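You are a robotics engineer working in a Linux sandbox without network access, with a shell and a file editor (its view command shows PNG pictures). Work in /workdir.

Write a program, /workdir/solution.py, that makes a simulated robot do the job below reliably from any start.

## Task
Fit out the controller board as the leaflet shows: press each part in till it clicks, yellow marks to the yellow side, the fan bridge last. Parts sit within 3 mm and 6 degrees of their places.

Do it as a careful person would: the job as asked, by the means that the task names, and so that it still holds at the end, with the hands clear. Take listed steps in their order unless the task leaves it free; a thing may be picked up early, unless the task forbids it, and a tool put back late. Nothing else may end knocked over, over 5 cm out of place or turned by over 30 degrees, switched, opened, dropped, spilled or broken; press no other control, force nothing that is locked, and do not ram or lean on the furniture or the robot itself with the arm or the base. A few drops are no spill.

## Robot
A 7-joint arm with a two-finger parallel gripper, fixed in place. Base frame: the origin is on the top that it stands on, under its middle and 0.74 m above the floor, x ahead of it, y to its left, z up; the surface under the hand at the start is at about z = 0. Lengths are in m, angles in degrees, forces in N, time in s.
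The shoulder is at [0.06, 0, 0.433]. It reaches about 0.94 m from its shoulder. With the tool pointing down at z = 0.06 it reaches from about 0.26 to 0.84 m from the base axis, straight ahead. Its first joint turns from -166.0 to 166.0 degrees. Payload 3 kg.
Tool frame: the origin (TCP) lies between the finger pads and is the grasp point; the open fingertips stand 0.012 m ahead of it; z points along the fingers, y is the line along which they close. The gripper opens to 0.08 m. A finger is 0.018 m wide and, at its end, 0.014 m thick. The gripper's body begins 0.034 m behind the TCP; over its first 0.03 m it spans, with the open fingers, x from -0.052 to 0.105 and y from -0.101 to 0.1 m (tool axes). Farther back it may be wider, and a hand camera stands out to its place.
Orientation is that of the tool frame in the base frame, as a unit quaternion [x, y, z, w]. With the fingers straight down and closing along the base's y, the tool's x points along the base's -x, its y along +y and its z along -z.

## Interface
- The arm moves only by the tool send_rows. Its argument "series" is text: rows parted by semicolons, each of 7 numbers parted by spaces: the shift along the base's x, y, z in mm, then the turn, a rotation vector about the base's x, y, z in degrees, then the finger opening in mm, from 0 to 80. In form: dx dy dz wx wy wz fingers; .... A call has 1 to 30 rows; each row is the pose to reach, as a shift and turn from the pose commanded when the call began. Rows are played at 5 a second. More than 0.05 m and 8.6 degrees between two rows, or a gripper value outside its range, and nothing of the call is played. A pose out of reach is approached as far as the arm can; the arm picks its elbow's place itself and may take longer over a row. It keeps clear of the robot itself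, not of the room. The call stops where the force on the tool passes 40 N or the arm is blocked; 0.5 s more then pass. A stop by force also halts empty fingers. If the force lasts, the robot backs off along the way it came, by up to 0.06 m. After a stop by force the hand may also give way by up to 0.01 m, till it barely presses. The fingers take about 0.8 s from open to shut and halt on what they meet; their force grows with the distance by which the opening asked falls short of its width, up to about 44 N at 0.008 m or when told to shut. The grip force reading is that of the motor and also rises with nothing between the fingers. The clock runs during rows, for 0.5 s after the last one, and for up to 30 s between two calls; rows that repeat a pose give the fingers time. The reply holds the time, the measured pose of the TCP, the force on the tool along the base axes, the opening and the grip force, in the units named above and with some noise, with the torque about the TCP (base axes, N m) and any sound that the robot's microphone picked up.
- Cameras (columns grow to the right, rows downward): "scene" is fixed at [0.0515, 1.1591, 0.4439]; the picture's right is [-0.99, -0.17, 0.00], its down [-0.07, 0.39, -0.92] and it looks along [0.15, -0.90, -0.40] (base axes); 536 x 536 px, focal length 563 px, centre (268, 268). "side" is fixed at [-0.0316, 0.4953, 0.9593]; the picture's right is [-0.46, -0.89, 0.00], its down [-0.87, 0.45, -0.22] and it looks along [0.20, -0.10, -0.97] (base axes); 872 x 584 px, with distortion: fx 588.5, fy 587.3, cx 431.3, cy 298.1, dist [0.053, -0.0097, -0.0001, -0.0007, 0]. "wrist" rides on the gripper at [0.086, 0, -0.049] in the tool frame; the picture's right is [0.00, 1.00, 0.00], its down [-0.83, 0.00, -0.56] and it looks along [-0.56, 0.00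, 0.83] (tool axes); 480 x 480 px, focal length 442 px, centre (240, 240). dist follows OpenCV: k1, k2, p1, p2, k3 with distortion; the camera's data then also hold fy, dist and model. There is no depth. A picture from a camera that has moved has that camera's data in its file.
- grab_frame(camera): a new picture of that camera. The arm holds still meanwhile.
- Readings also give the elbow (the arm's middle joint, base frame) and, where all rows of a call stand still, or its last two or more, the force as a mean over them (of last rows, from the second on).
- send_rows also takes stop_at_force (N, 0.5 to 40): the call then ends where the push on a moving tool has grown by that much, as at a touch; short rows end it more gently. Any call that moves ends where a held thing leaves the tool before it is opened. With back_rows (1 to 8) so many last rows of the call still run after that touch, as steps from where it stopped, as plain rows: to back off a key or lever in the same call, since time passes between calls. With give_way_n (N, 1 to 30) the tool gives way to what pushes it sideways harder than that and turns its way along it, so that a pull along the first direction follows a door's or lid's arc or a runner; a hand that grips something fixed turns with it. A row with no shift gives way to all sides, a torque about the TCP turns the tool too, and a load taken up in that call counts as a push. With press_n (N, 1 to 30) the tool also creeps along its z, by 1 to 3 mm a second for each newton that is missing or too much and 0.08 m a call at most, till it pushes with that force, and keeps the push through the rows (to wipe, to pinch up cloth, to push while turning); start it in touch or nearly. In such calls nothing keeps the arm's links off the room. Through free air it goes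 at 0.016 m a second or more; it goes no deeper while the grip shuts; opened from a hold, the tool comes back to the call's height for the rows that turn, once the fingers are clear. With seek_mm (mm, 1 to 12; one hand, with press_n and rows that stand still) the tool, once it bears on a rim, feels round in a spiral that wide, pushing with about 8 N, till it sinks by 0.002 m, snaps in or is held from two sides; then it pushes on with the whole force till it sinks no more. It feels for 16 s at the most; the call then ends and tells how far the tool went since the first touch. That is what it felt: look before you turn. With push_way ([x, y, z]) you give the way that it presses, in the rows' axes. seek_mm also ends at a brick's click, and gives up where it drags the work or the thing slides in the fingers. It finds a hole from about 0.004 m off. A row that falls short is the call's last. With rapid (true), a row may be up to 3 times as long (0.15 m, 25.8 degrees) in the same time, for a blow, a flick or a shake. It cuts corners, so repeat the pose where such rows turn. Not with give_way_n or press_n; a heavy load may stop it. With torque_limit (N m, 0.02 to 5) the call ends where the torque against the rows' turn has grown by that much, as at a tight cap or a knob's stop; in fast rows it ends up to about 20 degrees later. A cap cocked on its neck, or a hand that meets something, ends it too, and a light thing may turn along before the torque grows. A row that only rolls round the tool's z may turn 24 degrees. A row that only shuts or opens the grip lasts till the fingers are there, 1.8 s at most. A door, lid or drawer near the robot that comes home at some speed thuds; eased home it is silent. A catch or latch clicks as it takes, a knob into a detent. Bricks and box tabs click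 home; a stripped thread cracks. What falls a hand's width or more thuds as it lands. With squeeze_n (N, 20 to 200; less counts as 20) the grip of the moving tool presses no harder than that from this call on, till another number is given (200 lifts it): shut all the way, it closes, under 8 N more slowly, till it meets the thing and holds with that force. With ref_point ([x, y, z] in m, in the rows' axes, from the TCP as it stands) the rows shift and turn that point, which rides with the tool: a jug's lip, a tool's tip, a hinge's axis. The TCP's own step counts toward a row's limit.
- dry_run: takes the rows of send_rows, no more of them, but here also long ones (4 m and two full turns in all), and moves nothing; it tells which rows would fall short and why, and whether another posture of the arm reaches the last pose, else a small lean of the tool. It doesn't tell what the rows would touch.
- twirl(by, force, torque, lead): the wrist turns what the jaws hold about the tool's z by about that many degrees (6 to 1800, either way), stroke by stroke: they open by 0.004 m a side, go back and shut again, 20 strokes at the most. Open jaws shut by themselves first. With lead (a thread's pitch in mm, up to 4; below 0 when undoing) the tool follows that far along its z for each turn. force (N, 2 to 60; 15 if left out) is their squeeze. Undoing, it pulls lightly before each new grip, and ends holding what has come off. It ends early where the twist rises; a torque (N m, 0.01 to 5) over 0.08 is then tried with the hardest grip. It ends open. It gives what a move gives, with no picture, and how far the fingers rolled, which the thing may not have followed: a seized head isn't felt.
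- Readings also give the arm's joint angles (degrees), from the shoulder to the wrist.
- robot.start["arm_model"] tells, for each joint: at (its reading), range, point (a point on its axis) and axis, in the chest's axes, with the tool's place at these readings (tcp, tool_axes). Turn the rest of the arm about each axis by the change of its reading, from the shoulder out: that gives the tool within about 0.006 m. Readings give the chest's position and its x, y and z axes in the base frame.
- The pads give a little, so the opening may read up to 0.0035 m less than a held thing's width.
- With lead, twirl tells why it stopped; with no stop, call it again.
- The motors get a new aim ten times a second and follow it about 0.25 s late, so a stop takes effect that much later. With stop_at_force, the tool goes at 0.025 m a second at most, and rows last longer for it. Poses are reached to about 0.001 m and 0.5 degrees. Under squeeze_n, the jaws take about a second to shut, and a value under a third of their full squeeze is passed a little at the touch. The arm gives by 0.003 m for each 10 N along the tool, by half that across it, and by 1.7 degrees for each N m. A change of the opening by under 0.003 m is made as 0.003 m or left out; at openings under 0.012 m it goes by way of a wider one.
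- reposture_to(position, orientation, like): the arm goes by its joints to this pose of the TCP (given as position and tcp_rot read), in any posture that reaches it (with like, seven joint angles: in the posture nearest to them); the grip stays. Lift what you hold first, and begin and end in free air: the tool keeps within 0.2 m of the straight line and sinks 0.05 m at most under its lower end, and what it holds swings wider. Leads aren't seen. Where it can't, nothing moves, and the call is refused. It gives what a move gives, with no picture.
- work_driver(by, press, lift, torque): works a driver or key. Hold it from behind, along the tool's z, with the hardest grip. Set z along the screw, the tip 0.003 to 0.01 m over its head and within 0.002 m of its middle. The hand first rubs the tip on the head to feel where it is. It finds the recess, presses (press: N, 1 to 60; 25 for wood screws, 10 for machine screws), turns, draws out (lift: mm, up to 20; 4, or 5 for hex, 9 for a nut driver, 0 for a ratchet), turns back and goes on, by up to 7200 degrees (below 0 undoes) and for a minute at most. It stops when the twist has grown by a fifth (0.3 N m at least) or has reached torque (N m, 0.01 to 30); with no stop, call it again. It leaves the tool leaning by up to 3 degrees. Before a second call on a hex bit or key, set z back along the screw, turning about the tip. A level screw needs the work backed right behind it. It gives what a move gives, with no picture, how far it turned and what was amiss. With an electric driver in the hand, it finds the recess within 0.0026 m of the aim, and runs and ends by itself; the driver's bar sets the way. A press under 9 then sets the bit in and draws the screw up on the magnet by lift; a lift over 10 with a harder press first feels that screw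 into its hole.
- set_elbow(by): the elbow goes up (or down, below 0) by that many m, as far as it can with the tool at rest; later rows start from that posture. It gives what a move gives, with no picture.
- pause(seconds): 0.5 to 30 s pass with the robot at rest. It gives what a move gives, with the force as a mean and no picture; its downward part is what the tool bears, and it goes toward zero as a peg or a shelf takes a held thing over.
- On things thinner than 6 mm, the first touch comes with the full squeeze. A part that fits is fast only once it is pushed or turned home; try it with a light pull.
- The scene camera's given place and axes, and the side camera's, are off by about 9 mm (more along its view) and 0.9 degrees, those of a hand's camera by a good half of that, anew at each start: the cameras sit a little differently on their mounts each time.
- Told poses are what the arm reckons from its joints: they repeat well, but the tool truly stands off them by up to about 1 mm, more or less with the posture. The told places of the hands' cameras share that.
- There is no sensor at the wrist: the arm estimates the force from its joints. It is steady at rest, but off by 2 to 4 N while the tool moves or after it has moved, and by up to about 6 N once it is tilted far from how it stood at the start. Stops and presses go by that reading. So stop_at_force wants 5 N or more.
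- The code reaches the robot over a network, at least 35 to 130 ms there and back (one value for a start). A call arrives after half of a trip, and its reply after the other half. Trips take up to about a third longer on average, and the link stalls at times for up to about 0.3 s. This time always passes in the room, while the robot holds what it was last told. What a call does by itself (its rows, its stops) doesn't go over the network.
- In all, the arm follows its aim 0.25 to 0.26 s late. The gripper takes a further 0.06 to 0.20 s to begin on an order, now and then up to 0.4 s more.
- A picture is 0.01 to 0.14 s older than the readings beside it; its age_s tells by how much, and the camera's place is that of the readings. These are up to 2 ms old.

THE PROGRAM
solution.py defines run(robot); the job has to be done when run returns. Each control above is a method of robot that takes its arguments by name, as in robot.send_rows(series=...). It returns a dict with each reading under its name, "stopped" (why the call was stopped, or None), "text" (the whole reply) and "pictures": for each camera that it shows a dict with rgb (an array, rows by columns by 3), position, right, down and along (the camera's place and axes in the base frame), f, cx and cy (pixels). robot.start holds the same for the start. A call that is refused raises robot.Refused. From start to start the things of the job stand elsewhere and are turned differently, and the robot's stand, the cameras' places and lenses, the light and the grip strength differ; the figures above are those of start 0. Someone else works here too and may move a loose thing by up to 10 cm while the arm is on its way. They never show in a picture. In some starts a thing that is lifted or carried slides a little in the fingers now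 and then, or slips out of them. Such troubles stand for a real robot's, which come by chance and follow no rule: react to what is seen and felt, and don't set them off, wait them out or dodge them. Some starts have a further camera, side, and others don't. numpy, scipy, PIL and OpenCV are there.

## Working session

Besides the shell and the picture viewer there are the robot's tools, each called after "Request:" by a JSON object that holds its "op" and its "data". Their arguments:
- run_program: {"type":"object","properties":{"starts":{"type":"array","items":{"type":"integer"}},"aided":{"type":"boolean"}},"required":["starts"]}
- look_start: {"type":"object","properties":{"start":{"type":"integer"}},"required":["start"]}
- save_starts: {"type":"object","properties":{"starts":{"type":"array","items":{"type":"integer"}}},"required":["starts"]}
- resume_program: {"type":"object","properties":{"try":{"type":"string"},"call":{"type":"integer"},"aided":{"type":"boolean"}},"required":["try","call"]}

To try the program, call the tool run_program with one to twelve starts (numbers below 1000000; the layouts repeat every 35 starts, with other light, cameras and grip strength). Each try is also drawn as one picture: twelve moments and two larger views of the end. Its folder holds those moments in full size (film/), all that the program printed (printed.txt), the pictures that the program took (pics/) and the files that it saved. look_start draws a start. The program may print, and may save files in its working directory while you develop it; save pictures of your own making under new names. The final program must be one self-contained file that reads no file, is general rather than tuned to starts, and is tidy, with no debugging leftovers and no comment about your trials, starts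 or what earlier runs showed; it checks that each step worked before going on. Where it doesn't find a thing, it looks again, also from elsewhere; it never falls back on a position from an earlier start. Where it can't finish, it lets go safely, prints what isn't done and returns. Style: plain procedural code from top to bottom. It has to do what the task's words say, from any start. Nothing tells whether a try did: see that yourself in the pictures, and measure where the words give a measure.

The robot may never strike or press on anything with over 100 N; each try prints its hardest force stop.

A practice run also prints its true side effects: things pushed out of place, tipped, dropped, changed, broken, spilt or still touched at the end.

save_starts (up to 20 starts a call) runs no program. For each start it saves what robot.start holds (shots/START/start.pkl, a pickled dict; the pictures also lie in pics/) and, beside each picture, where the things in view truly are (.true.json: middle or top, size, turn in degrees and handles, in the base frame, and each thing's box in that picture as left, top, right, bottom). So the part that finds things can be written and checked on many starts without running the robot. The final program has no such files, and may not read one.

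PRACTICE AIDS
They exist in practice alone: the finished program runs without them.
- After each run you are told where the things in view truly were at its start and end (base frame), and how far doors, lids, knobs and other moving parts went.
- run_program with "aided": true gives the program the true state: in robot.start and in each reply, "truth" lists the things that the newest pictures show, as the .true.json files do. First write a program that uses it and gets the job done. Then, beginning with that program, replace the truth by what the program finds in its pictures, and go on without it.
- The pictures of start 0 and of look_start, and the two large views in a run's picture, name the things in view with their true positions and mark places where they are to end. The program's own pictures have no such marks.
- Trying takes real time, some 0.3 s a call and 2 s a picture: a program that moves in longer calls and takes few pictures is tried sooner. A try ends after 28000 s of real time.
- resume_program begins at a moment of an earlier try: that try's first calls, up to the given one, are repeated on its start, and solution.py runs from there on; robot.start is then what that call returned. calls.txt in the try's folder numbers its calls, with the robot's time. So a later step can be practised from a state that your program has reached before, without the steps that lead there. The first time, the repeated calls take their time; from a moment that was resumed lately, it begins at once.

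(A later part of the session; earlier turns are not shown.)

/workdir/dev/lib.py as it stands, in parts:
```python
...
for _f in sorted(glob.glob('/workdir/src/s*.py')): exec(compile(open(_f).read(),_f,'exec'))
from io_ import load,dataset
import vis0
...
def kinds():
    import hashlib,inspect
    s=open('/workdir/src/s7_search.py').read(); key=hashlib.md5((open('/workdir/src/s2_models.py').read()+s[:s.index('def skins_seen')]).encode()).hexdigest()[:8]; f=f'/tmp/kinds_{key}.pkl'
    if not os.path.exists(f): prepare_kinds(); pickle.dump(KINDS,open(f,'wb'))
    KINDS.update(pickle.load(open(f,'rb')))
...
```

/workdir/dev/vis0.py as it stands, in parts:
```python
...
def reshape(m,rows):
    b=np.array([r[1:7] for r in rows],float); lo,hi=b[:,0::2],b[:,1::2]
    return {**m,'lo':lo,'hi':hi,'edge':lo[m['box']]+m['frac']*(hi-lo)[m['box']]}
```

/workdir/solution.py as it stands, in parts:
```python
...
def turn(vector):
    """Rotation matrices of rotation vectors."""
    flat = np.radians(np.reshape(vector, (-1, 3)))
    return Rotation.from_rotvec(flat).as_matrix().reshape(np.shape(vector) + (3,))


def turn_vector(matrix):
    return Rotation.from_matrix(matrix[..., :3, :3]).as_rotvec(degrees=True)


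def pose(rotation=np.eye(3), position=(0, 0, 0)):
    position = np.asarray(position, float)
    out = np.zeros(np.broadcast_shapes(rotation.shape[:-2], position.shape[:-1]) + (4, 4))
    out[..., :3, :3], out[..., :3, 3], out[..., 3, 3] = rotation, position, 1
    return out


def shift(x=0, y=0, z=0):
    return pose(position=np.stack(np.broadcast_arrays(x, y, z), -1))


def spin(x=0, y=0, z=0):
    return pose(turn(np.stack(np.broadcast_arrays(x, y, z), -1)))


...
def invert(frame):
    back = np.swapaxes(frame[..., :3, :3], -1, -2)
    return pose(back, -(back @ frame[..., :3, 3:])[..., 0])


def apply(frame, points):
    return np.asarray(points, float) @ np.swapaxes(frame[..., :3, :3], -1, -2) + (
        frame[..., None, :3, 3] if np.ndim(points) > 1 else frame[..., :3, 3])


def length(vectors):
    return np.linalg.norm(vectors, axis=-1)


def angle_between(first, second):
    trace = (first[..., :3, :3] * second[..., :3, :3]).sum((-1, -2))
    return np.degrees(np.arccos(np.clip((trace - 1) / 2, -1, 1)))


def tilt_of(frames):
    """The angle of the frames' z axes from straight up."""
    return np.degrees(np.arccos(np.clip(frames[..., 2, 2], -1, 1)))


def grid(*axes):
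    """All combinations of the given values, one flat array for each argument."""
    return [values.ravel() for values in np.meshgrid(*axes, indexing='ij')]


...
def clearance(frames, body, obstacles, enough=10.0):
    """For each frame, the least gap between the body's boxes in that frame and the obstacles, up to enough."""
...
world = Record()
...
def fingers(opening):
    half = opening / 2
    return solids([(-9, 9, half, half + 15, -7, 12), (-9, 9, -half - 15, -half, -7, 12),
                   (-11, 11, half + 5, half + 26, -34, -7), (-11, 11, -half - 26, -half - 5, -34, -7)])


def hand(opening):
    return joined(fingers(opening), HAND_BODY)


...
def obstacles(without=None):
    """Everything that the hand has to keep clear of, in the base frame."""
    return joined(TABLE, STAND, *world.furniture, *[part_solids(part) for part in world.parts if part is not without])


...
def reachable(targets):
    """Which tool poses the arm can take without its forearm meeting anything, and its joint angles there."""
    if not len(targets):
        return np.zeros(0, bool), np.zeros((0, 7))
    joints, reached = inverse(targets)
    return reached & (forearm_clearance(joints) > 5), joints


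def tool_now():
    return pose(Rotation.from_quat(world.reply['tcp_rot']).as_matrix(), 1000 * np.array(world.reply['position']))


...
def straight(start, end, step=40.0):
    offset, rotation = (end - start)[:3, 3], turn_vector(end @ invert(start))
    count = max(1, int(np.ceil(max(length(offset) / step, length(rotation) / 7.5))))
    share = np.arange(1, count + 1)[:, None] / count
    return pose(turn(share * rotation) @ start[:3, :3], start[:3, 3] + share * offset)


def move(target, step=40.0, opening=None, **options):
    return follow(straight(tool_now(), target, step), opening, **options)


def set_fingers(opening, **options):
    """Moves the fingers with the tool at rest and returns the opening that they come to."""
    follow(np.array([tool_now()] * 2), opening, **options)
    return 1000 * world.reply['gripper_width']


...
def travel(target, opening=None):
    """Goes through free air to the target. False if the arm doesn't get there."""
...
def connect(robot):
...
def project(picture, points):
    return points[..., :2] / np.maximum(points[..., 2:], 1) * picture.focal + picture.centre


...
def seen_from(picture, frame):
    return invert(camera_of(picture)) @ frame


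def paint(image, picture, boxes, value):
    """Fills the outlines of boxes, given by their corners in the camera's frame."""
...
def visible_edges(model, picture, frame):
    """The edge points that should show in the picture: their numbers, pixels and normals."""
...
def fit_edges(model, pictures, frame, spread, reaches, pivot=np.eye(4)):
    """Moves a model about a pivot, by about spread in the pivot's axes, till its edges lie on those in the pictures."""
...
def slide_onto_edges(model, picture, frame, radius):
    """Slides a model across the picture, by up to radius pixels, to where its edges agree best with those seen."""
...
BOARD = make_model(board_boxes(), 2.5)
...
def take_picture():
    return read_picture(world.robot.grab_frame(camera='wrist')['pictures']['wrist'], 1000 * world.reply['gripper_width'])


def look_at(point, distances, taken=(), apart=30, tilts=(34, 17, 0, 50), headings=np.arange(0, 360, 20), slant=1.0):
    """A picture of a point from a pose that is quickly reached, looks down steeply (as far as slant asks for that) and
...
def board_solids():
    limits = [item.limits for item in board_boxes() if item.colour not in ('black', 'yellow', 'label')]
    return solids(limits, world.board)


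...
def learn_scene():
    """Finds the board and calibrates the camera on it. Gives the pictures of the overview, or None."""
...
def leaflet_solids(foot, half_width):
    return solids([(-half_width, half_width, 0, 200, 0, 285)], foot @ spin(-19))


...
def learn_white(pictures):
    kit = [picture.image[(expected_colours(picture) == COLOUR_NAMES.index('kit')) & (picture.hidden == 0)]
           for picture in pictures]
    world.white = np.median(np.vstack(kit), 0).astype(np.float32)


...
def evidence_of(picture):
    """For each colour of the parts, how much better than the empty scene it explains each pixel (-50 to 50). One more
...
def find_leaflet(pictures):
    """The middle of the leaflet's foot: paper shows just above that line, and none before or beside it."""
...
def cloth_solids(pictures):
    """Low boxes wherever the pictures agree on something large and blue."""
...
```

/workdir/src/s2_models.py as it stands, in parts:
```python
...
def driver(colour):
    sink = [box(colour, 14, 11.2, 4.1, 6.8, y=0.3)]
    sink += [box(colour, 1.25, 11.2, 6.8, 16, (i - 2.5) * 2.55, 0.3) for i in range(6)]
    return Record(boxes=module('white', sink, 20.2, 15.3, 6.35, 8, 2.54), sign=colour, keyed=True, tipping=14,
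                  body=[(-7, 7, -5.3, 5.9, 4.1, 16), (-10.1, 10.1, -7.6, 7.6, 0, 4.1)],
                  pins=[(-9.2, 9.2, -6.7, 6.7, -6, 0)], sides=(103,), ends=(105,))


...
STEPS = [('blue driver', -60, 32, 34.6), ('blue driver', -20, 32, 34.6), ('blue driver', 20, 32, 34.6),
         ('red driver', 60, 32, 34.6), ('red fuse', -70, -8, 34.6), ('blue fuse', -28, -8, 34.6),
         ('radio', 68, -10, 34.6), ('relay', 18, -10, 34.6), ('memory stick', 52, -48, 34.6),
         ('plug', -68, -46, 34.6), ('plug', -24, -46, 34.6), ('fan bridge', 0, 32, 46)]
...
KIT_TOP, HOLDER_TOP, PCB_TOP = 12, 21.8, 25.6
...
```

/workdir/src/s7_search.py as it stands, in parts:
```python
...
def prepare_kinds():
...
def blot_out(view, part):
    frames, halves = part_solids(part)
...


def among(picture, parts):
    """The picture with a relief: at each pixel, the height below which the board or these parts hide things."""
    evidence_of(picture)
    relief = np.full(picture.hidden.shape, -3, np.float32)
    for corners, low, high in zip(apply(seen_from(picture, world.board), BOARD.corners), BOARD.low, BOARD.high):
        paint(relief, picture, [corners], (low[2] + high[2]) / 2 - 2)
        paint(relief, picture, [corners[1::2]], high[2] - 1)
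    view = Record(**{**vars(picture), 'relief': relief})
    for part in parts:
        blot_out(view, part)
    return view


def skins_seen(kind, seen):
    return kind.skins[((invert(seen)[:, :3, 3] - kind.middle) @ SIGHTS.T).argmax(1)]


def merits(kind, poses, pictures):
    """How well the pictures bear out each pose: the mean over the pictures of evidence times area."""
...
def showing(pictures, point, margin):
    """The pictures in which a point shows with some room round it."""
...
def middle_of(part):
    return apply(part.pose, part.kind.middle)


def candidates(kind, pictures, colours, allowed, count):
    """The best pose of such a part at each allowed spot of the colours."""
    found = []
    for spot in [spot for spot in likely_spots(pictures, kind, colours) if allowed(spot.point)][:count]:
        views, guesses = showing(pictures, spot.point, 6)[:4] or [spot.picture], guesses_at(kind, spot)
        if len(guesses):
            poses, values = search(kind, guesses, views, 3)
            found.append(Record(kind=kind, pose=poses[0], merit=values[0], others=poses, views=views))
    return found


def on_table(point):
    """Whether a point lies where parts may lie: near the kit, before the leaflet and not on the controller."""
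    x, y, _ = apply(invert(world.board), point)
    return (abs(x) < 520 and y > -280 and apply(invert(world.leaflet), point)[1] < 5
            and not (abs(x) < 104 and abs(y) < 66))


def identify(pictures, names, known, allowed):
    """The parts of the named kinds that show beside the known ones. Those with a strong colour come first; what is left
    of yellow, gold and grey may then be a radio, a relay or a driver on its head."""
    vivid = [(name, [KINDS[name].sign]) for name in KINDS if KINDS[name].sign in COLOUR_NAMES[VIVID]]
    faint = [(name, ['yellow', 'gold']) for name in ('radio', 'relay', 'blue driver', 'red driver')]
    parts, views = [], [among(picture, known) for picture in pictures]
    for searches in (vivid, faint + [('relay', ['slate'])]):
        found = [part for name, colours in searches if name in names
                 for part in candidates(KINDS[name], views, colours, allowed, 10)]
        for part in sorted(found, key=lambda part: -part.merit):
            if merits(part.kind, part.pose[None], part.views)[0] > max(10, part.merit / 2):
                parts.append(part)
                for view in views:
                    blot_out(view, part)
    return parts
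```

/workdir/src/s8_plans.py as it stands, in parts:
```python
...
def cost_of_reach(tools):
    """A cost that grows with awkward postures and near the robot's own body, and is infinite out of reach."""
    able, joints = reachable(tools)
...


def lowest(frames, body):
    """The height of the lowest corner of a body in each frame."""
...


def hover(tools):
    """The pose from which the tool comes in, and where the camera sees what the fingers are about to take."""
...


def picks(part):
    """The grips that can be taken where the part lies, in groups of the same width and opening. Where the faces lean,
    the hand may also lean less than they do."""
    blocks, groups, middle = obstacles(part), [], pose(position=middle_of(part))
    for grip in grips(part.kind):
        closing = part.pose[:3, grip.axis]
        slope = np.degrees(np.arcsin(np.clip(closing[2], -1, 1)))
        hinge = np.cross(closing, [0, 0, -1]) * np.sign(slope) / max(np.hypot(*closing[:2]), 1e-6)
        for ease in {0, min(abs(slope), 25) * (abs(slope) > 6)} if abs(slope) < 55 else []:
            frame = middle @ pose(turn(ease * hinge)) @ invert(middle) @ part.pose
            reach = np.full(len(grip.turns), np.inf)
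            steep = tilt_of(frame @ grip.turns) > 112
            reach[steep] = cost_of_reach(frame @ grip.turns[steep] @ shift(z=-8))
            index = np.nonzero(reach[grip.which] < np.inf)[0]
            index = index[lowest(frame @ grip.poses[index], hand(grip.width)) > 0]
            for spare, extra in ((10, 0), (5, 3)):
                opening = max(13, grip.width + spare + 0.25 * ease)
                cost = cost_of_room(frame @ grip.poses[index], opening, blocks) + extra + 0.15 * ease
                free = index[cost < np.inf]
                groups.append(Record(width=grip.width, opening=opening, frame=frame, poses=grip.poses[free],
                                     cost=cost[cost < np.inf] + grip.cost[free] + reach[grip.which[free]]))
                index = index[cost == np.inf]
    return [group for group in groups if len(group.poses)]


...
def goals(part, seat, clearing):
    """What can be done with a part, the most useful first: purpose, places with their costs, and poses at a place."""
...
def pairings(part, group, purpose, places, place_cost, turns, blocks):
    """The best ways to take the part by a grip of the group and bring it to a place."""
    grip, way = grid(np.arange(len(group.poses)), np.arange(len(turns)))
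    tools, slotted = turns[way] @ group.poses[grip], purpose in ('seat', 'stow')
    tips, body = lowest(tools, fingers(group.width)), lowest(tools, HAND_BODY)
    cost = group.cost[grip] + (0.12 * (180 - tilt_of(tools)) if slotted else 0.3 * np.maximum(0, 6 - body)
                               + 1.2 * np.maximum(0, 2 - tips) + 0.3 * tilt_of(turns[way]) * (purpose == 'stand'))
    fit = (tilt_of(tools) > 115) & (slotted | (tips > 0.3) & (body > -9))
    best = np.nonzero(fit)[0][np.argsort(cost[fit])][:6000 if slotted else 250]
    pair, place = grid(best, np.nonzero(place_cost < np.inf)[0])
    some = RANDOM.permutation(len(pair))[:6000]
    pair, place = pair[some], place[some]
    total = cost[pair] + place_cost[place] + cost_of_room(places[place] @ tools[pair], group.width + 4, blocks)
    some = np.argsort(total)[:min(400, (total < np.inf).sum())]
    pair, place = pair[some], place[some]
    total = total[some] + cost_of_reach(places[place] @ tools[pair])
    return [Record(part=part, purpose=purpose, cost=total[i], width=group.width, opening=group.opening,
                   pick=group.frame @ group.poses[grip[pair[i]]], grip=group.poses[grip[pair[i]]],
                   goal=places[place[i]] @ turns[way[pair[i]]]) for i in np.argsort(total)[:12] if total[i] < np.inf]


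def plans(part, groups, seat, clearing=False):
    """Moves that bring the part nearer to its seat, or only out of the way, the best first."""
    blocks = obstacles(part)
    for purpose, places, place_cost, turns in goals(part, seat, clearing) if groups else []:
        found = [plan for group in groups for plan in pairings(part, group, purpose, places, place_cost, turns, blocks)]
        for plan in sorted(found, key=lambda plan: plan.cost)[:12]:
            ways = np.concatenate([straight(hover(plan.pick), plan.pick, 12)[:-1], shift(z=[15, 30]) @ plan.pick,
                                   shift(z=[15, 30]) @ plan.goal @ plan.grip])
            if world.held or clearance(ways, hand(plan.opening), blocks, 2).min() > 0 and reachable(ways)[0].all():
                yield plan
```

```bash
cd /workdir/src; python - <<'EOF'
s=open('s2_models.py').read()
s=s.replace("body=[(-7, 7, -5.3, 5.9, 4.1, 16)","body=[(-7, 7, -5.2, 5.4, 4.1, 16)")
open('s2_models.py','w').write(s)
s=open('s8_plans.py').read()
s=s.replace('''            reach[steep] = cost_of_reach(frame @ grip.turns[steep] @ shift(z=-8))
''','''            reach[steep] = cost_of_reach(hover(frame @ grip.turns[steep] @ shift(z=-12)))
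''')
i=s.index("    some = np.argsort(total)[:min(400")
s=s[:i]+'''    some = np.argsort(total)[:min(400, (total < np.inf).sum())]
    pair, place = pair[some], place[some]
    total = total[some] + cost_of_reach(hover(places[place] @ tools[pair]))
    return [Record(part=part, purpose=purpose, cost=total[i], width=group.width, opening=group.opening,
                   pick=group.frame @ group.poses[grip[pair[i]]], place=places[place[i]] @ tools[pair[i]],
                   grip=group.poses[grip[pair[i]]], goal=places[place[i]] @ turns[way[pair[i]]])
            for i in np.nonzero(total < np.inf)[0]]


def alike(first, second):
    return angle_between(first, second) < 7 and length((first - second)[:3, 3]) < 25


def plans(part, groups, seat, clearing=False):
    """Moves that bring the part nearer to its seat, or only out of the way: the best first, and no two alike."""
    blocks = obstacles(part)
    for purpose, places, place_cost, turns in goals(part, seat, clearing) if groups else []:
        found, tried = [plan for group in groups for plan in pairings(part, group, purpose, places, place_cost, turns, blocks)], []
        for plan in sorted(found, key=lambda plan: plan.cost):
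            if len(tried) < 12 and not any(alike(plan.pick, other.pick) and alike(plan.place, other.place) for other in tried):
                tried.append(plan)
                ways = [straight(plan.place, hover(plan.place), 12), shift(z=[0, 18]) @ plan.place]
                ways += [] if world.held else [straight(plan.pick, hover(plan.pick), 12), shift(z=[0, 18]) @ plan.pick]
                gaps = [clearance(way, hand(opening), blocks, 2).min()
                        for way, opening in zip(ways, (plan.width + 4, plan.width, plan.opening, plan.width))]
                if min(gaps) > 0 and reachable(np.concatenate(ways))[0].all():
                    yield plan
'''
open('s8_plans.py','w').write(s)
s=open('s7_search.py').read()
i=s.index("def among("); j=s.index("def skins_seen")
s=s[:i]+'''def among(picture, parts, boxes=slice(None)):
    """The picture with a relief: at each pixel, the height below which these parts or the board's boxes hide things."""
    evidence_of(picture)
    view = Record(**{**vars(picture), 'relief': np.full(picture.hidden.shape, -3, np.float32)})
    for corners, low, high in zip(apply(seen_from(picture, world.board), BOARD.corners[boxes]), BOARD.low, BOARD.high):
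        paint(view.relief, view, [corners], (low[2] + high[2]) / 2 - 2)
        paint(view.relief, view, [corners[1::2]], high[2] - 1)
    for part in parts:
        blot_out(view, part)
    return view


'''+s[j:]
s=s.replace("others=poses, views=views))","others=poses, views=views, sure=False,\n                                seated=False))")
i=s.index("def on_table"); j=s.index("def identify")
s=s[:i]+'''def on_table(point):
    """Whether a point lies where parts may lie: near the kit and before the leaflet."""
    x, y, _ = apply(invert(world.board), point)
    along, behind, _ = apply(invert(world.leaflet), point)
    return abs(x) < 540 and -300 < y < 300 and (behind < 5 or abs(along) > 240)


'''+s[j:]
s+='''

def settle(part):
    """Where a part is about in one of its resting poses, makes that exact."""
    kind, middle = part.kind, middle_of(part)
    up = kind.rests[(kind.rests[:, 2, :3] @ part.pose[2, :3]).argmax(), 2, :3]
    swing_by = np.degrees(np.cross(part.pose[:3, :3] @ up, [0, 0, 1]))
    rested = pose(turn(swing_by), middle) @ pose(position=-middle) @ part.pose
    bottom = apply(rested, kind.corners)[:, 2].min()
    gap = bottom - KIT_TOP * (bottom > KIT_TOP / 2)
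    if length(swing_by) < 7 and (abs(gap) < 3 or up[2] > 0.99):
        part.pose = shift(z=-gap * (abs(gap) < 3 and (up[2] < 0.99 or kind.tipping is not None))) @ rested


def sharpen(part):
    """Fits the best poses of a part to the edges in its close pictures and keeps the one that agrees best."""
    kind, reach = part.kind, [6, 4] * (part.kind.radius > 50) + [3, 2, 1.5, 1]
    fits = [fit_edges(kind.model, part.views, frame, [2, 2, 2, 6, 6, 6], reach, pose(position=kind.middle))
            for frame in [*part.others, part.pose @ spin(z=180)]]
    poses, qualities = map(np.array, zip(*fits))
    values = merits(kind, poses, part.views)
    best = (values + 30 * kind.radius * qualities).argmax()
    part.pose, part.merit, part.sure = poses[best], values[best], qualities[best] > 0.12 and len(part.views) > 1
    note('  seen', kind.name, where(part.pose), 'merit', values.round(), qualities.round(2)) #D
    settle(part)


def others_than(part):
    return [other for other in world.parts if other is not part]


def update_parts(pictures, stale, allowed):
    """Replaces the stale parts by what the pictures show, and gives the new ones."""
    known = [part for part in world.parts if not any(part is other for other in stale)]
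    names = {step[0] for step in STEPS[sum(part.seated for part in known):]}
    names -= {part.kind.name for part in known if part.sure and part.kind.radius > 50}
    found = identify(pictures, names, known, lambda point: on_table(point) and allowed(point))
    world.parts = known + found
    return found


def survey(pictures):
    """Finds the loose parts roughly. Those that have been seen closely are kept if they still show in their places."""
    def gone(part):
        views = [among(picture, []) for picture in showing(pictures, middle_of(part), 6)]
        return views and not part.seated and (not part.sure or merits(part.kind, part.pose[None], views)[0] < 20)

    for part in update_parts(pictures, list(filter(gone, world.parts)), lambda point: True):
        part.views = None
        note('  rough', part.kind.name, where(part.pose), round(part.merit)) #D


def inspect(part):
    """Looks closely at a part from two sides, and finds it and its neighbours anew."""
    point, pictures, large = middle_of(part), [], part.kind.radius > 50
    for _ in range(2):
        picture = look_at(point, (270, 240, 300) if large else (150, 180, 220), pictures, 35, (34, 20, 48, 6, -8, 60))
        pictures += [picture] if picture else []
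    stale = [other for other in world.parts if other is part or not other.seated and other.kind.radius < 50
             and length(middle_of(other) - point) < 40 and len(showing(pictures, middle_of(other), 8)) == 2]
    known = [middle_of(other) for other in world.parts if not any(other is item for item in stale)]
    found = update_parts(pictures, stale, lambda at: length((at - point)[:2]) < (110 if large else 55)
                         and all(length(at - other) > 12 for other in known))
    for new in found:
        sharpen(new)
        keep(new.views, new, 'seen') #D
        new.views = None
    world.parts = [other for other in world.parts if other.sure or other.merit > 60 or not any(other is new for new in found)]
'''
open('s7_search.py','w').write(s)
EOF
cat > s9_actions.py <<'EOF'


# ------------------------------------------------------------------------------------------------- handling the parts

def opening_now():
    return 1000 * world.reply['gripper_width']


def go_exactly(target):
    for _ in range(3):
        move(target, 12)
        if length((target - tool_now())[:3, 3]) < 0.35:
            break


def lower(depth, force, step=1.0):
    """Goes straight down by that depth or till the force grows. True if something was felt."""
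    move(shift(z=-depth) @ tool_now(), step, stop_at_force=force)
    note('    lower %.1f' % depth, 'z %.2f' % tool_now()[2, 3], np.round(world.reply['ft_force'], 0), world.reply['stopped'], 'snap' * ('snap' in world.reply['text'])) #D
    return bool(world.reply['stopped'])


def still_there(part):
    """Checks in a new picture that the part lies as expected, and corrects its place. None if it doesn't, else how far
    it had to be turned."""
    kind, view, middle = part.kind, among(take_picture(), others_than(part)), pose(position=middle_of(part))
    x, y, heading = grid(np.arange(-5, 6), np.arange(-5, 6), np.arange(-12, 13, 6) * 15 / kind.radius)
    twins = part.pose @ spin(z=[0, 180][:1 + kind.keyed])
    trials = ((middle @ shift(x, y) @ spin(z=heading) @ invert(middle))[:, None] @ twins).reshape(-1, 4, 4)
    values = merits(kind, trials, [view]) - (2 * np.hypot(x, y)[:, None] + [0, 15][:len(twins)]).ravel()
    guess = trials[values.argmax()]
    frame, quality = fit_edges(kind.model, [view], guess, [1.5, 1.5, 0.1, 0.3, 0.3, 4], [3, 2, 1.5, 1], invert(guess) @ middle)
    merit = merits(kind, frame[None], [view])[0]
    rivals = candidates(kind, [view], [kind.sign], lambda point: length(point - middle[:3, 3]) < 25, 1)
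    note('  check', where(frame), 'moved', (frame - part.pose)[:3, 3].round(1), angle_between(frame, part.pose).round(), 'q %.2f m %.0f' % (quality, merit), [round(r.merit) for r in rivals]) #D
    keep([view], Record(kind=kind, pose=frame), 'check') #D
    if quality < 0.1 or merit < 0.6 * max([rival.merit for rival in rivals] + [0]) - 30:
        return None
    turned, part.pose = angle_between(frame, part.pose), frame
    return turned


def pick_up(plan):
    """Takes the part by the planned grip and lifts it a little. False if it isn't in the hand then."""
    part, offset = plan.part, invert(plan.part.pose) @ plan.pick
    turned = still_there(part) if travel(hover(plan.pick), plan.opening) else None
    part.sure = turned is not None
    if turned is None or turned > 30:
        return False
    target = part.pose @ offset
    if clearance(target[None], hand(plan.opening), obstacles(part), 2)[0] < -0.5:
        return False
    floor = apply(part.pose, part.kind.corners)[:, 2].min()
    room = lowest(target, fingers(plan.opening)) - floor
    part.sure = False
    if not move(shift(z=3) @ target, 8, stop_at_force=12):
        note('  bumped', world.reply['stopped'], (tool_now() - target)[:3, 3].round(1)) #D
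        move(hover(target))
        return False
    go_exactly(shift(z=2) @ target)
    if lower(4 + room if 0 < room < 1.5 else 2, 6, 0.7):
        move(shift(z=0.6) @ tool_now())
    in_hand = invert(pose(tool_now()[:3, :3], [*tool_now()[:2, 3], target[2, 3] if room < 1.5 else tool_now()[2, 3]]))
    width = set_fingers(0)
    note('  grip %.1f of %.1f' % (width, plan.width), 'room %.1f' % room, 'off', (tool_now() - target)[:3, 3].round(1)) #D
    if abs(width + 0.8 - plan.width) > 2.5:
        set_fingers(max(plan.opening, width + 5))
        move(hover(target), 10)
        return False
    part.in_hand = invert(plan.grip)
    part.in_hand[[0, 2], 3] += ((in_hand @ target)[:3, 3])[[0, 2]]
    world.held = part
    move(shift(z=18) @ tool_now(), 6)
    return holding(plan)


def holding(plan):
    return abs(opening_now() + 0.8 - plan.width) < 3


def look_in_hand():
    """Measures in a new picture how the part sits between the fingers. Gives the picture, or None if it isn't seen."""
    part, picture, pads = world.held, take_picture(), shift(z=8)
    kind, view, tool = part.kind, among(picture, []), tool_now()
    x, z, angle = grid(np.arange(-6, 7), np.arange(-6, 7), np.arange(-28, 29, 4))
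    trials = tool @ pads @ shift(x, 0, z) @ spin(y=angle) @ invert(pads) @ part.in_hand
    values = merits(kind, trials, [view])
    penalty = 0.02 * values.max() * np.sqrt(x ** 2 + z ** 2 + (angle / 4) ** 2)
    fits = [fit_edges(kind.model, [view], guess, [0.7, 0.5, 0.7, 0.7, 3, 0.7], [4, 3, 2, 1.5, 1], invert(guess) @ tool @ pads)
            for guess in (tool @ part.in_hand, trials[(values - penalty).argmax()])]
    frame, quality = fits[int(fits[1][1] > 1.25 * fits[0][1])]
    d = invert(tool) @ frame @ invert(part.in_hand); note('  in hand', (apply(d, (0, 0, 8)) - (0, 0, 8)).round(1), turn_vector(d).round(1), 'q %.2f %.2f m %.0f' % (fits[0][1], fits[1][1], values.max())) #D
    keep([view], Record(kind=kind, pose=frame), 'hand') #D
    part.pose, part.in_hand = frame, invert(tool) @ frame
    return picture if quality > 0.08 else None


def board_near(picture, goal):
    """How the board's pose has to be corrected to agree with this picture near a place on it."""
    view = among(picture, world.parts, slice(0))
    guess = slide_onto_edges(BOARD, view, world.board, 10)
    frame, quality = fit_edges(BOARD, [view], guess, [2, 2, 1.5, 0.3, 0.3, 0.4], [5, 3, 2, 1.5, 1], invert(world.board) @ goal)
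    d = invert(goal) @ frame @ invert(world.board) @ goal; note('  board', d[:3, 3].round(1), turn_vector(d).round(1), 'q %.2f' % quality) #D
    keep([view], Record(kind=Record(model=BOARD, middle=apply(invert(world.board), goal[:3, 3]), radius=25, name='board'), pose=frame), 'board') #D
    return frame @ invert(world.board) if quality > 0.12 else np.eye(4)


def let_go(plan):
    part = world.held
    part.pose, world.held = tool_now() @ part.in_hand, None
    set_fingers(max(13, plan.width + 5))
    move(hover(tool_now()), 10)


def put_down(plan):
    """Lowers the part onto the kit till it touches, and leaves it there."""
    part = world.held
    go_exactly(shift(z=3) @ plan.goal @ invert(part.in_hand))
    if lower(6, 6, 0.7):
        move(shift(z=0.4) @ tool_now())
    let_go(plan)
    if plan.purpose == 'stand':
        part.pose = pose(turn([0, 0, turn_vector(part.pose)[2]]), [*part.pose[:2, 3], KIT_TOP - part.kind.corners[:, 2].min()])
    settle(part)
    part.sure = True


def enter(plan, picture):
    """Lines the pins up with their slots and lowers them in. After a miss it looks again where they touch."""
    part, depth = world.held, -world.held.kind.corners[:, 2].min()
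    for attempt, aside in enumerate((0, 0, 0.9, -0.9, 1.8, -1.8)):
        goal = board_near(picture, plan.goal) @ plan.goal
        go_exactly(shift(z=depth + 1.5) @ goal @ shift(y=aside) @ invert(part.in_hand))
        lower(depth + 1.5, 7)
        height = (tool_now() @ part.in_hand - goal)[2, 3]
        note('  entered to %.1f of %.1f' % (height, depth), (invert(goal) @ tool_now() @ part.in_hand)[:2, 3].round(1)) #D
        if height < depth - 2.5:
            return goal
        move(shift(z=2.5) @ tool_now())
        picture = look_in_hand()
        if not picture:
            return None
    return None


def press_home():
    """Presses down firmly. True if a click is heard."""
    lower(14, 30, 0.7)
    return 'snap' in world.reply['text']


def insert(plan):
    part = world.held
    go_exactly(shift(z=4 - part.kind.corners[:, 2].min()) @ plan.goal @ invert(part.in_hand))
    picture = look_in_hand()
    goal = enter(plan, picture) if picture else None
    if goal is None:
        return False
    clicked = plan.purpose == 'seat' and press_home()
    note('  pressed to %.1f' % (tool_now() @ part.in_hand - goal)[2, 3], clicked, 'width %.1f' % opening_now()) #D
    move(shift(z=0.5) @ tool_now())
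    let_go(plan)
    part.pose, part.sure, part.seated = plan.goal, True, clicked
    return True


def carry_out(plan, seat):
    """Picks the part up and brings it to the planned place."""
    part = plan.part
    note('plan', part.kind.name, describe(plan), 't=%.0f' % world.reply['time_s']) #D
    if pick_up(plan) and travel(shift(z=18) @ plan.place) and holding(plan):
        if plan.purpose in ('seat', 'stow'):
            if insert(plan):
                return
        elif look_in_hand():
            put_down(plan)
            return
    if world.held:
        raise RuntimeError('stuck') #D


def fit(name, seat):
    """Brings a part of this kind into its seat, in as many moves as it takes."""
    for _ in range(8):
        loose = [part for part in world.parts if part.kind.name == name and not part.seated]
        if not loose:
            return False
        part = max(loose, key=lambda part: (part.sure, part.merit))
        if not part.sure:
            inspect(part)
            continue
        plan = next(plans(part, picks(part), seat), None)
        if not plan:
            return False
        carry_out(plan, seat)
        if part.seated:
            return True
    return False


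def run(robot):
    connect(robot)
    prepare_kinds()
    pictures = learn_scene()
    learn_white(pictures)
    world.leaflet = find_leaflet(pictures)
    world.furniture = [board_solids(), leaflet_solids(world.leaflet, 215), cloth_solids(pictures)]
    survey(pictures)
    for name, *seat in STEPS:
        if not fit(name, seat):
            print('Not done:', name)
            break
EOF
cat > ../dev/trace.py <<'EOF'


LOG, TILES = open('log.txt', 'w'), []
def note(*items):
    print(*items, file=LOG, flush=True)
def where(T):
    d = invert(world.board) @ T
    return '(%.1f %.1f %.1f) tilt %.0f' % (*d[:3, 3], tilt_of(d))
def describe(plan):
    B = invert(world.board); a, b = B @ plan.pick, B @ plan.place
    st = lambda T: (180 - tilt_of(T)) * np.sign(T[2, 0] + 1e-9)
    return '%s w%.0f o%.0f c%.1f pick %+.0f place %+.0f at %s' % (plan.purpose, plan.width, plan.opening, plan.cost, st(a), st(b), where(plan.goal))
def keep(views, part, tag):
    for p in views:
        size = 200; c = apply(seen_from(p, part.pose), part.kind.middle); half = part.kind.radius * 1.25 * p.focal / max(c[2], 30); o = project(p, c) - half; sc = size / 2 / half
        im = (255 * (np.clip(p.image, 0, 255)[..., ::-1] / 255.) ** 0.7).astype(np.uint8)
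        im = cv2.warpAffine(im, np.float32([[sc, 0, (0.5 - o[0]) * sc - 0.5], [0, sc, (0.5 - o[1]) * sc - 0.5]]), (size, size), flags=cv2.INTER_CUBIC)
        for q in visible_edges(part.kind.model, p, seen_from(p, part.pose))[1]:
            cv2.circle(im, tuple(np.round(((q - o + 0.5) * sc - 0.5) * 16).astype(int)), 6, (255, 0, 255), -1, cv2.LINE_AA, 4)
        s = '%d %s %.0f' % (len(TILES), tag, world.reply['time_s'])
        cv2.putText(im, s, (2, 12), 0, 0.42, (0, 0, 0), 3); cv2.putText(im, s, (2, 12), 0, 0.42, (255, 255, 255), 1)
        cv2.imwrite('tile%03d.jpg' % len(TILES), im); TILES.append(tag)
_run = run
def run(robot):
    import time, traceback, pickle
    np.set_printoptions(precision=2, suppress=True, linewidth=200)
    try:
        _run(robot)
    except Exception:
        traceback.print_exc(file=LOG); print('CRASH', traceback.format_exc()[-300:])
    print('seated', sum(p.seated for p in world.parts), 'cpu %.0f' % time.process_time()); LOG.flush()
EOF
cat > ../dev/build.sh <<'EOF'
#!/bin/bash
cd /workdir
if [ "$1" = final ]; then cat src/s*.py | grep -v '#D$' > solution.py; else cat src/s*.py dev/trace.py > solution.py; fi
python -m py_compile solution.py && wc -l solution.py
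EOF
cat > ../dev/tiles.py <<'EOF'
import sys,glob,cv2,numpy as np
run,a,b=sys.argv[1],int(sys.argv[2]),int(sys.argv[3]); tag=sys.argv[4:]
ims=[cv2.imread(f) for f in sorted(glob.glob(f'/workdir/runs/{run}/tile*.jpg'))[a:b]]; c=min(7,len(ims)); ims+=[ims[0]*0]*(-len(ims)%c)
cv2.imwrite('/workdir/pics/a.png',np.vstack([np.hstack(ims[i:i+c]) for i in range(0,len(ims),c)]))
EOF
chmod +x ../dev/build.sh; ../dev/build.sh; sed -i "s/^from io_ import load,dataset/from io_ import load,dataset\ndef note(*a): print(*a)\ndef keep(*a): pass\ndef where(T): d=invert(world.board)@T; return '(%.1f %.1f %.1f) tilt %.0f'%(*d[:3,3],tilt_of(d))/" ../dev/lib.py
```

```text
1549 solution.py
```

Request:
{"op": "run_program", "data": {"starts": [2,0], "aided": true}}

```text
start 2: the program ran to its end; ended at 61 s after 26 calls; force stops 0; side effects: none; picture: runs/016_start2/film.png
truly, at the start (base frame, m): blue stepper driver middle [0.13, 0.626, 0.011], turned 140.0 degrees; blue stepper driver middle [0.142, 0.419, 0.019], turned 153.0 degrees; blue stepper driver middle [0.147, 0.694, 0.019], turned -62.0 degrees; red stepper driver middle [0.337, 0.781, 0.008], turned -175.0 degrees; red blade fuse middle [0.381, 0.534, 0.003], turned -51.0 degrees; blue blade fuse middle [0.286, 0.67, 0.015], turned 25.0 degrees; grey relay middle [0.245, 0.315, 0.03], turned -90.0 degrees; silver radio module middle [0.287, 0.274, 0.02], turned 107.0 degrees; green terminal plug middle [0.322, 0.207, 0.019], turned 60.0 degrees; green terminal plug middle [0.303, 0.154, 0.011], turned 150.0 degrees; purple memory stick middle [0.215, 0.208, 0.031], turned -90.0 degrees; orange fan bridge middle [0.334, 0.655, 0.03], turned -90.0 degrees; controller board middle [0.24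, 0.47, 0.029], turned -90.0 degrees; controller kit board middle [0.25, 0.47, 0.011], turned -90.0 degrees; leaflet middle [0.533, 0.477, 0.133], turned -93.0 degrees
truly, at the end (base frame, m): blue stepper driver middle [0.13, 0.626, 0.011], turned 140.0 degrees; blue stepper driver middle [0.142, 0.419, 0.019], turned 153.0 degrees; blue stepper driver middle [0.147, 0.694, 0.019], turned -62.0 degrees; red stepper driver middle [0.337, 0.781, 0.008], turned -175.0 degrees; red blade fuse middle [0.381, 0.534, 0.003], turned -51.0 degrees; blue blade fuse middle [0.286, 0.67, 0.015], turned 25.0 degrees; grey relay middle [0.245, 0.315, 0.03], turned -90.0 degrees; silver radio module middle [0.287, 0.274, 0.02], turned 107.0 degrees; green terminal plug middle [0.322, 0.207, 0.019], turned 60.0 degrees; green terminal plug middle [0.303, 0.154, 0.011], turned 150.0 degrees; purple memory stick middle [0.215, 0.208, 0.031], turned -90.0 degrees; orange fan bridge middle [0.334, 0.655, 0.03], turned -90.0 degrees; controller board middle [0.24, 0.47, 0.029], turned -90.0 degrees; controller kit board middle [0.25, 0.47, 0.011], turned -90.0 degrees; blue cloth middle [0.264, 0.915, 0.023], its own corners [[0.187, 0.938, 0.001], [0.194, 0.826, 0.007], [0.341, 0.949, 0.001], [0.248, 0.976, 0.018]], 21% lying open; leaflet middle [0.533, 0.477, 0.133], turned -93.0 degrees
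CRASH 6, in inspect
    sharpen(new)
    ~~~~~~~^^^^^
  File "solution.py", line 1078, in sharpen
    kind, reach = part.kind, [6, 4] * (part.kind.radius > 50) + [3, 2, 1.5, 1]
                             ~~~~~~~^~~~~~~~~~~~~~~~~~~~~~~~~
TypeError: can't multiply sequence by non-int of type 'numpy.bool'

seated 0 cpu 26

start 0: the program ran to its end; ended at 51 s after 25 calls; force stops 0; side effects: none; picture: runs/016_start0/film.png
truly, at the start (base frame, m): blue stepper driver middle [0.187, 0.666, 0.019], turned 113.0 degrees; blue stepper driver middle [0.123, 0.331, 0.01], turned -85.0 degrees; blue stepper driver middle [0.109, 0.651, 0.007], turned 40.0 degrees; red stepper driver middle [0.251, 0.698, 0.01], turned 162.0 degrees; red blade fuse middle [0.265, 0.538, 0.015], turned -80.0 degrees; blue blade fuse middle [0.377, 0.424, 0.003], turned -156.0 degrees; grey relay middle [0.323, 0.124, 0.02], turned -41.0 degrees; silver radio module middle [0.326, 0.183, 0.02], turned 118.0 degrees; green terminal plug middle [0.283, 0.214, 0.019], turned -137.0 degrees; green terminal plug middle [0.249, 0.128, 0.019], turned 162.0 degrees; purple memory stick middle [0.215, 0.108, 0.031], turned -90.0 degrees; orange fan bridge middle [0.334, 0.555, 0.03], turned -90.0 degrees; leaflet middle [0.549, 0.368, 0.133], turned -90.0 degrees; controller board middle [0.24, 0.37, 0.029], turned -90.0 degrees; controller kit board middle [0.25, 0.37, 0.011], turned -90.0 degrees
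truly, at the end (base frame, m): blue stepper driver middle [0.187, 0.666, 0.019], turned 113.0 degrees; blue stepper driver middle [0.123, 0.331, 0.01], turned -85.0 degrees; blue stepper driver middle [0.109, 0.651, 0.007], turned 40.0 degrees; red stepper driver middle [0.251, 0.698, 0.01], turned 162.0 degrees; red blade fuse middle [0.265, 0.538, 0.015], turned -80.0 degrees; blue blade fuse middle [0.377, 0.424, 0.003], turned -156.0 degrees; grey relay middle [0.323, 0.124, 0.02], turned -41.0 degrees; silver radio module middle [0.326, 0.183, 0.02], turned 118.0 degrees; green terminal plug middle [0.283, 0.214, 0.019], turned -137.0 degrees; green terminal plug middle [0.249, 0.128, 0.019], turned 162.0 degrees; purple memory stick middle [0.215, 0.108, 0.031], turned -90.0 degrees; orange fan bridge middle [0.334, 0.555, 0.03], turned -90.0 degrees; blue cloth middle [0.263, 0.815, 0.023], its own corners [[0.187, 0.839, 0.001], [0.194, 0.726, 0.007], [0.341, 0.849, 0.001], [0.248, 0.876, 0.018]], 21% lying open; controller board middle [0.24, 0.37, 0.029], turned -90.0 degrees; controller kit board middle [0.25, 0.37, 0.011], turned -90.0 degrees
CRASH 6, in inspect
    sharpen(new)
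    ~~~~~~~^^^^^
  File "solution.py", line 1078, in sharpen
    kind, reach = part.kind, [6, 4] * (part.kind.radius > 50) + [3, 2, 1.5, 1]
                             ~~~~~~~^~~~~~~~~~~~~~~~~~~~~~~~~
TypeError: can't multiply sequence by non-int of type 'numpy.bool'

seated 0 cpu 22
```

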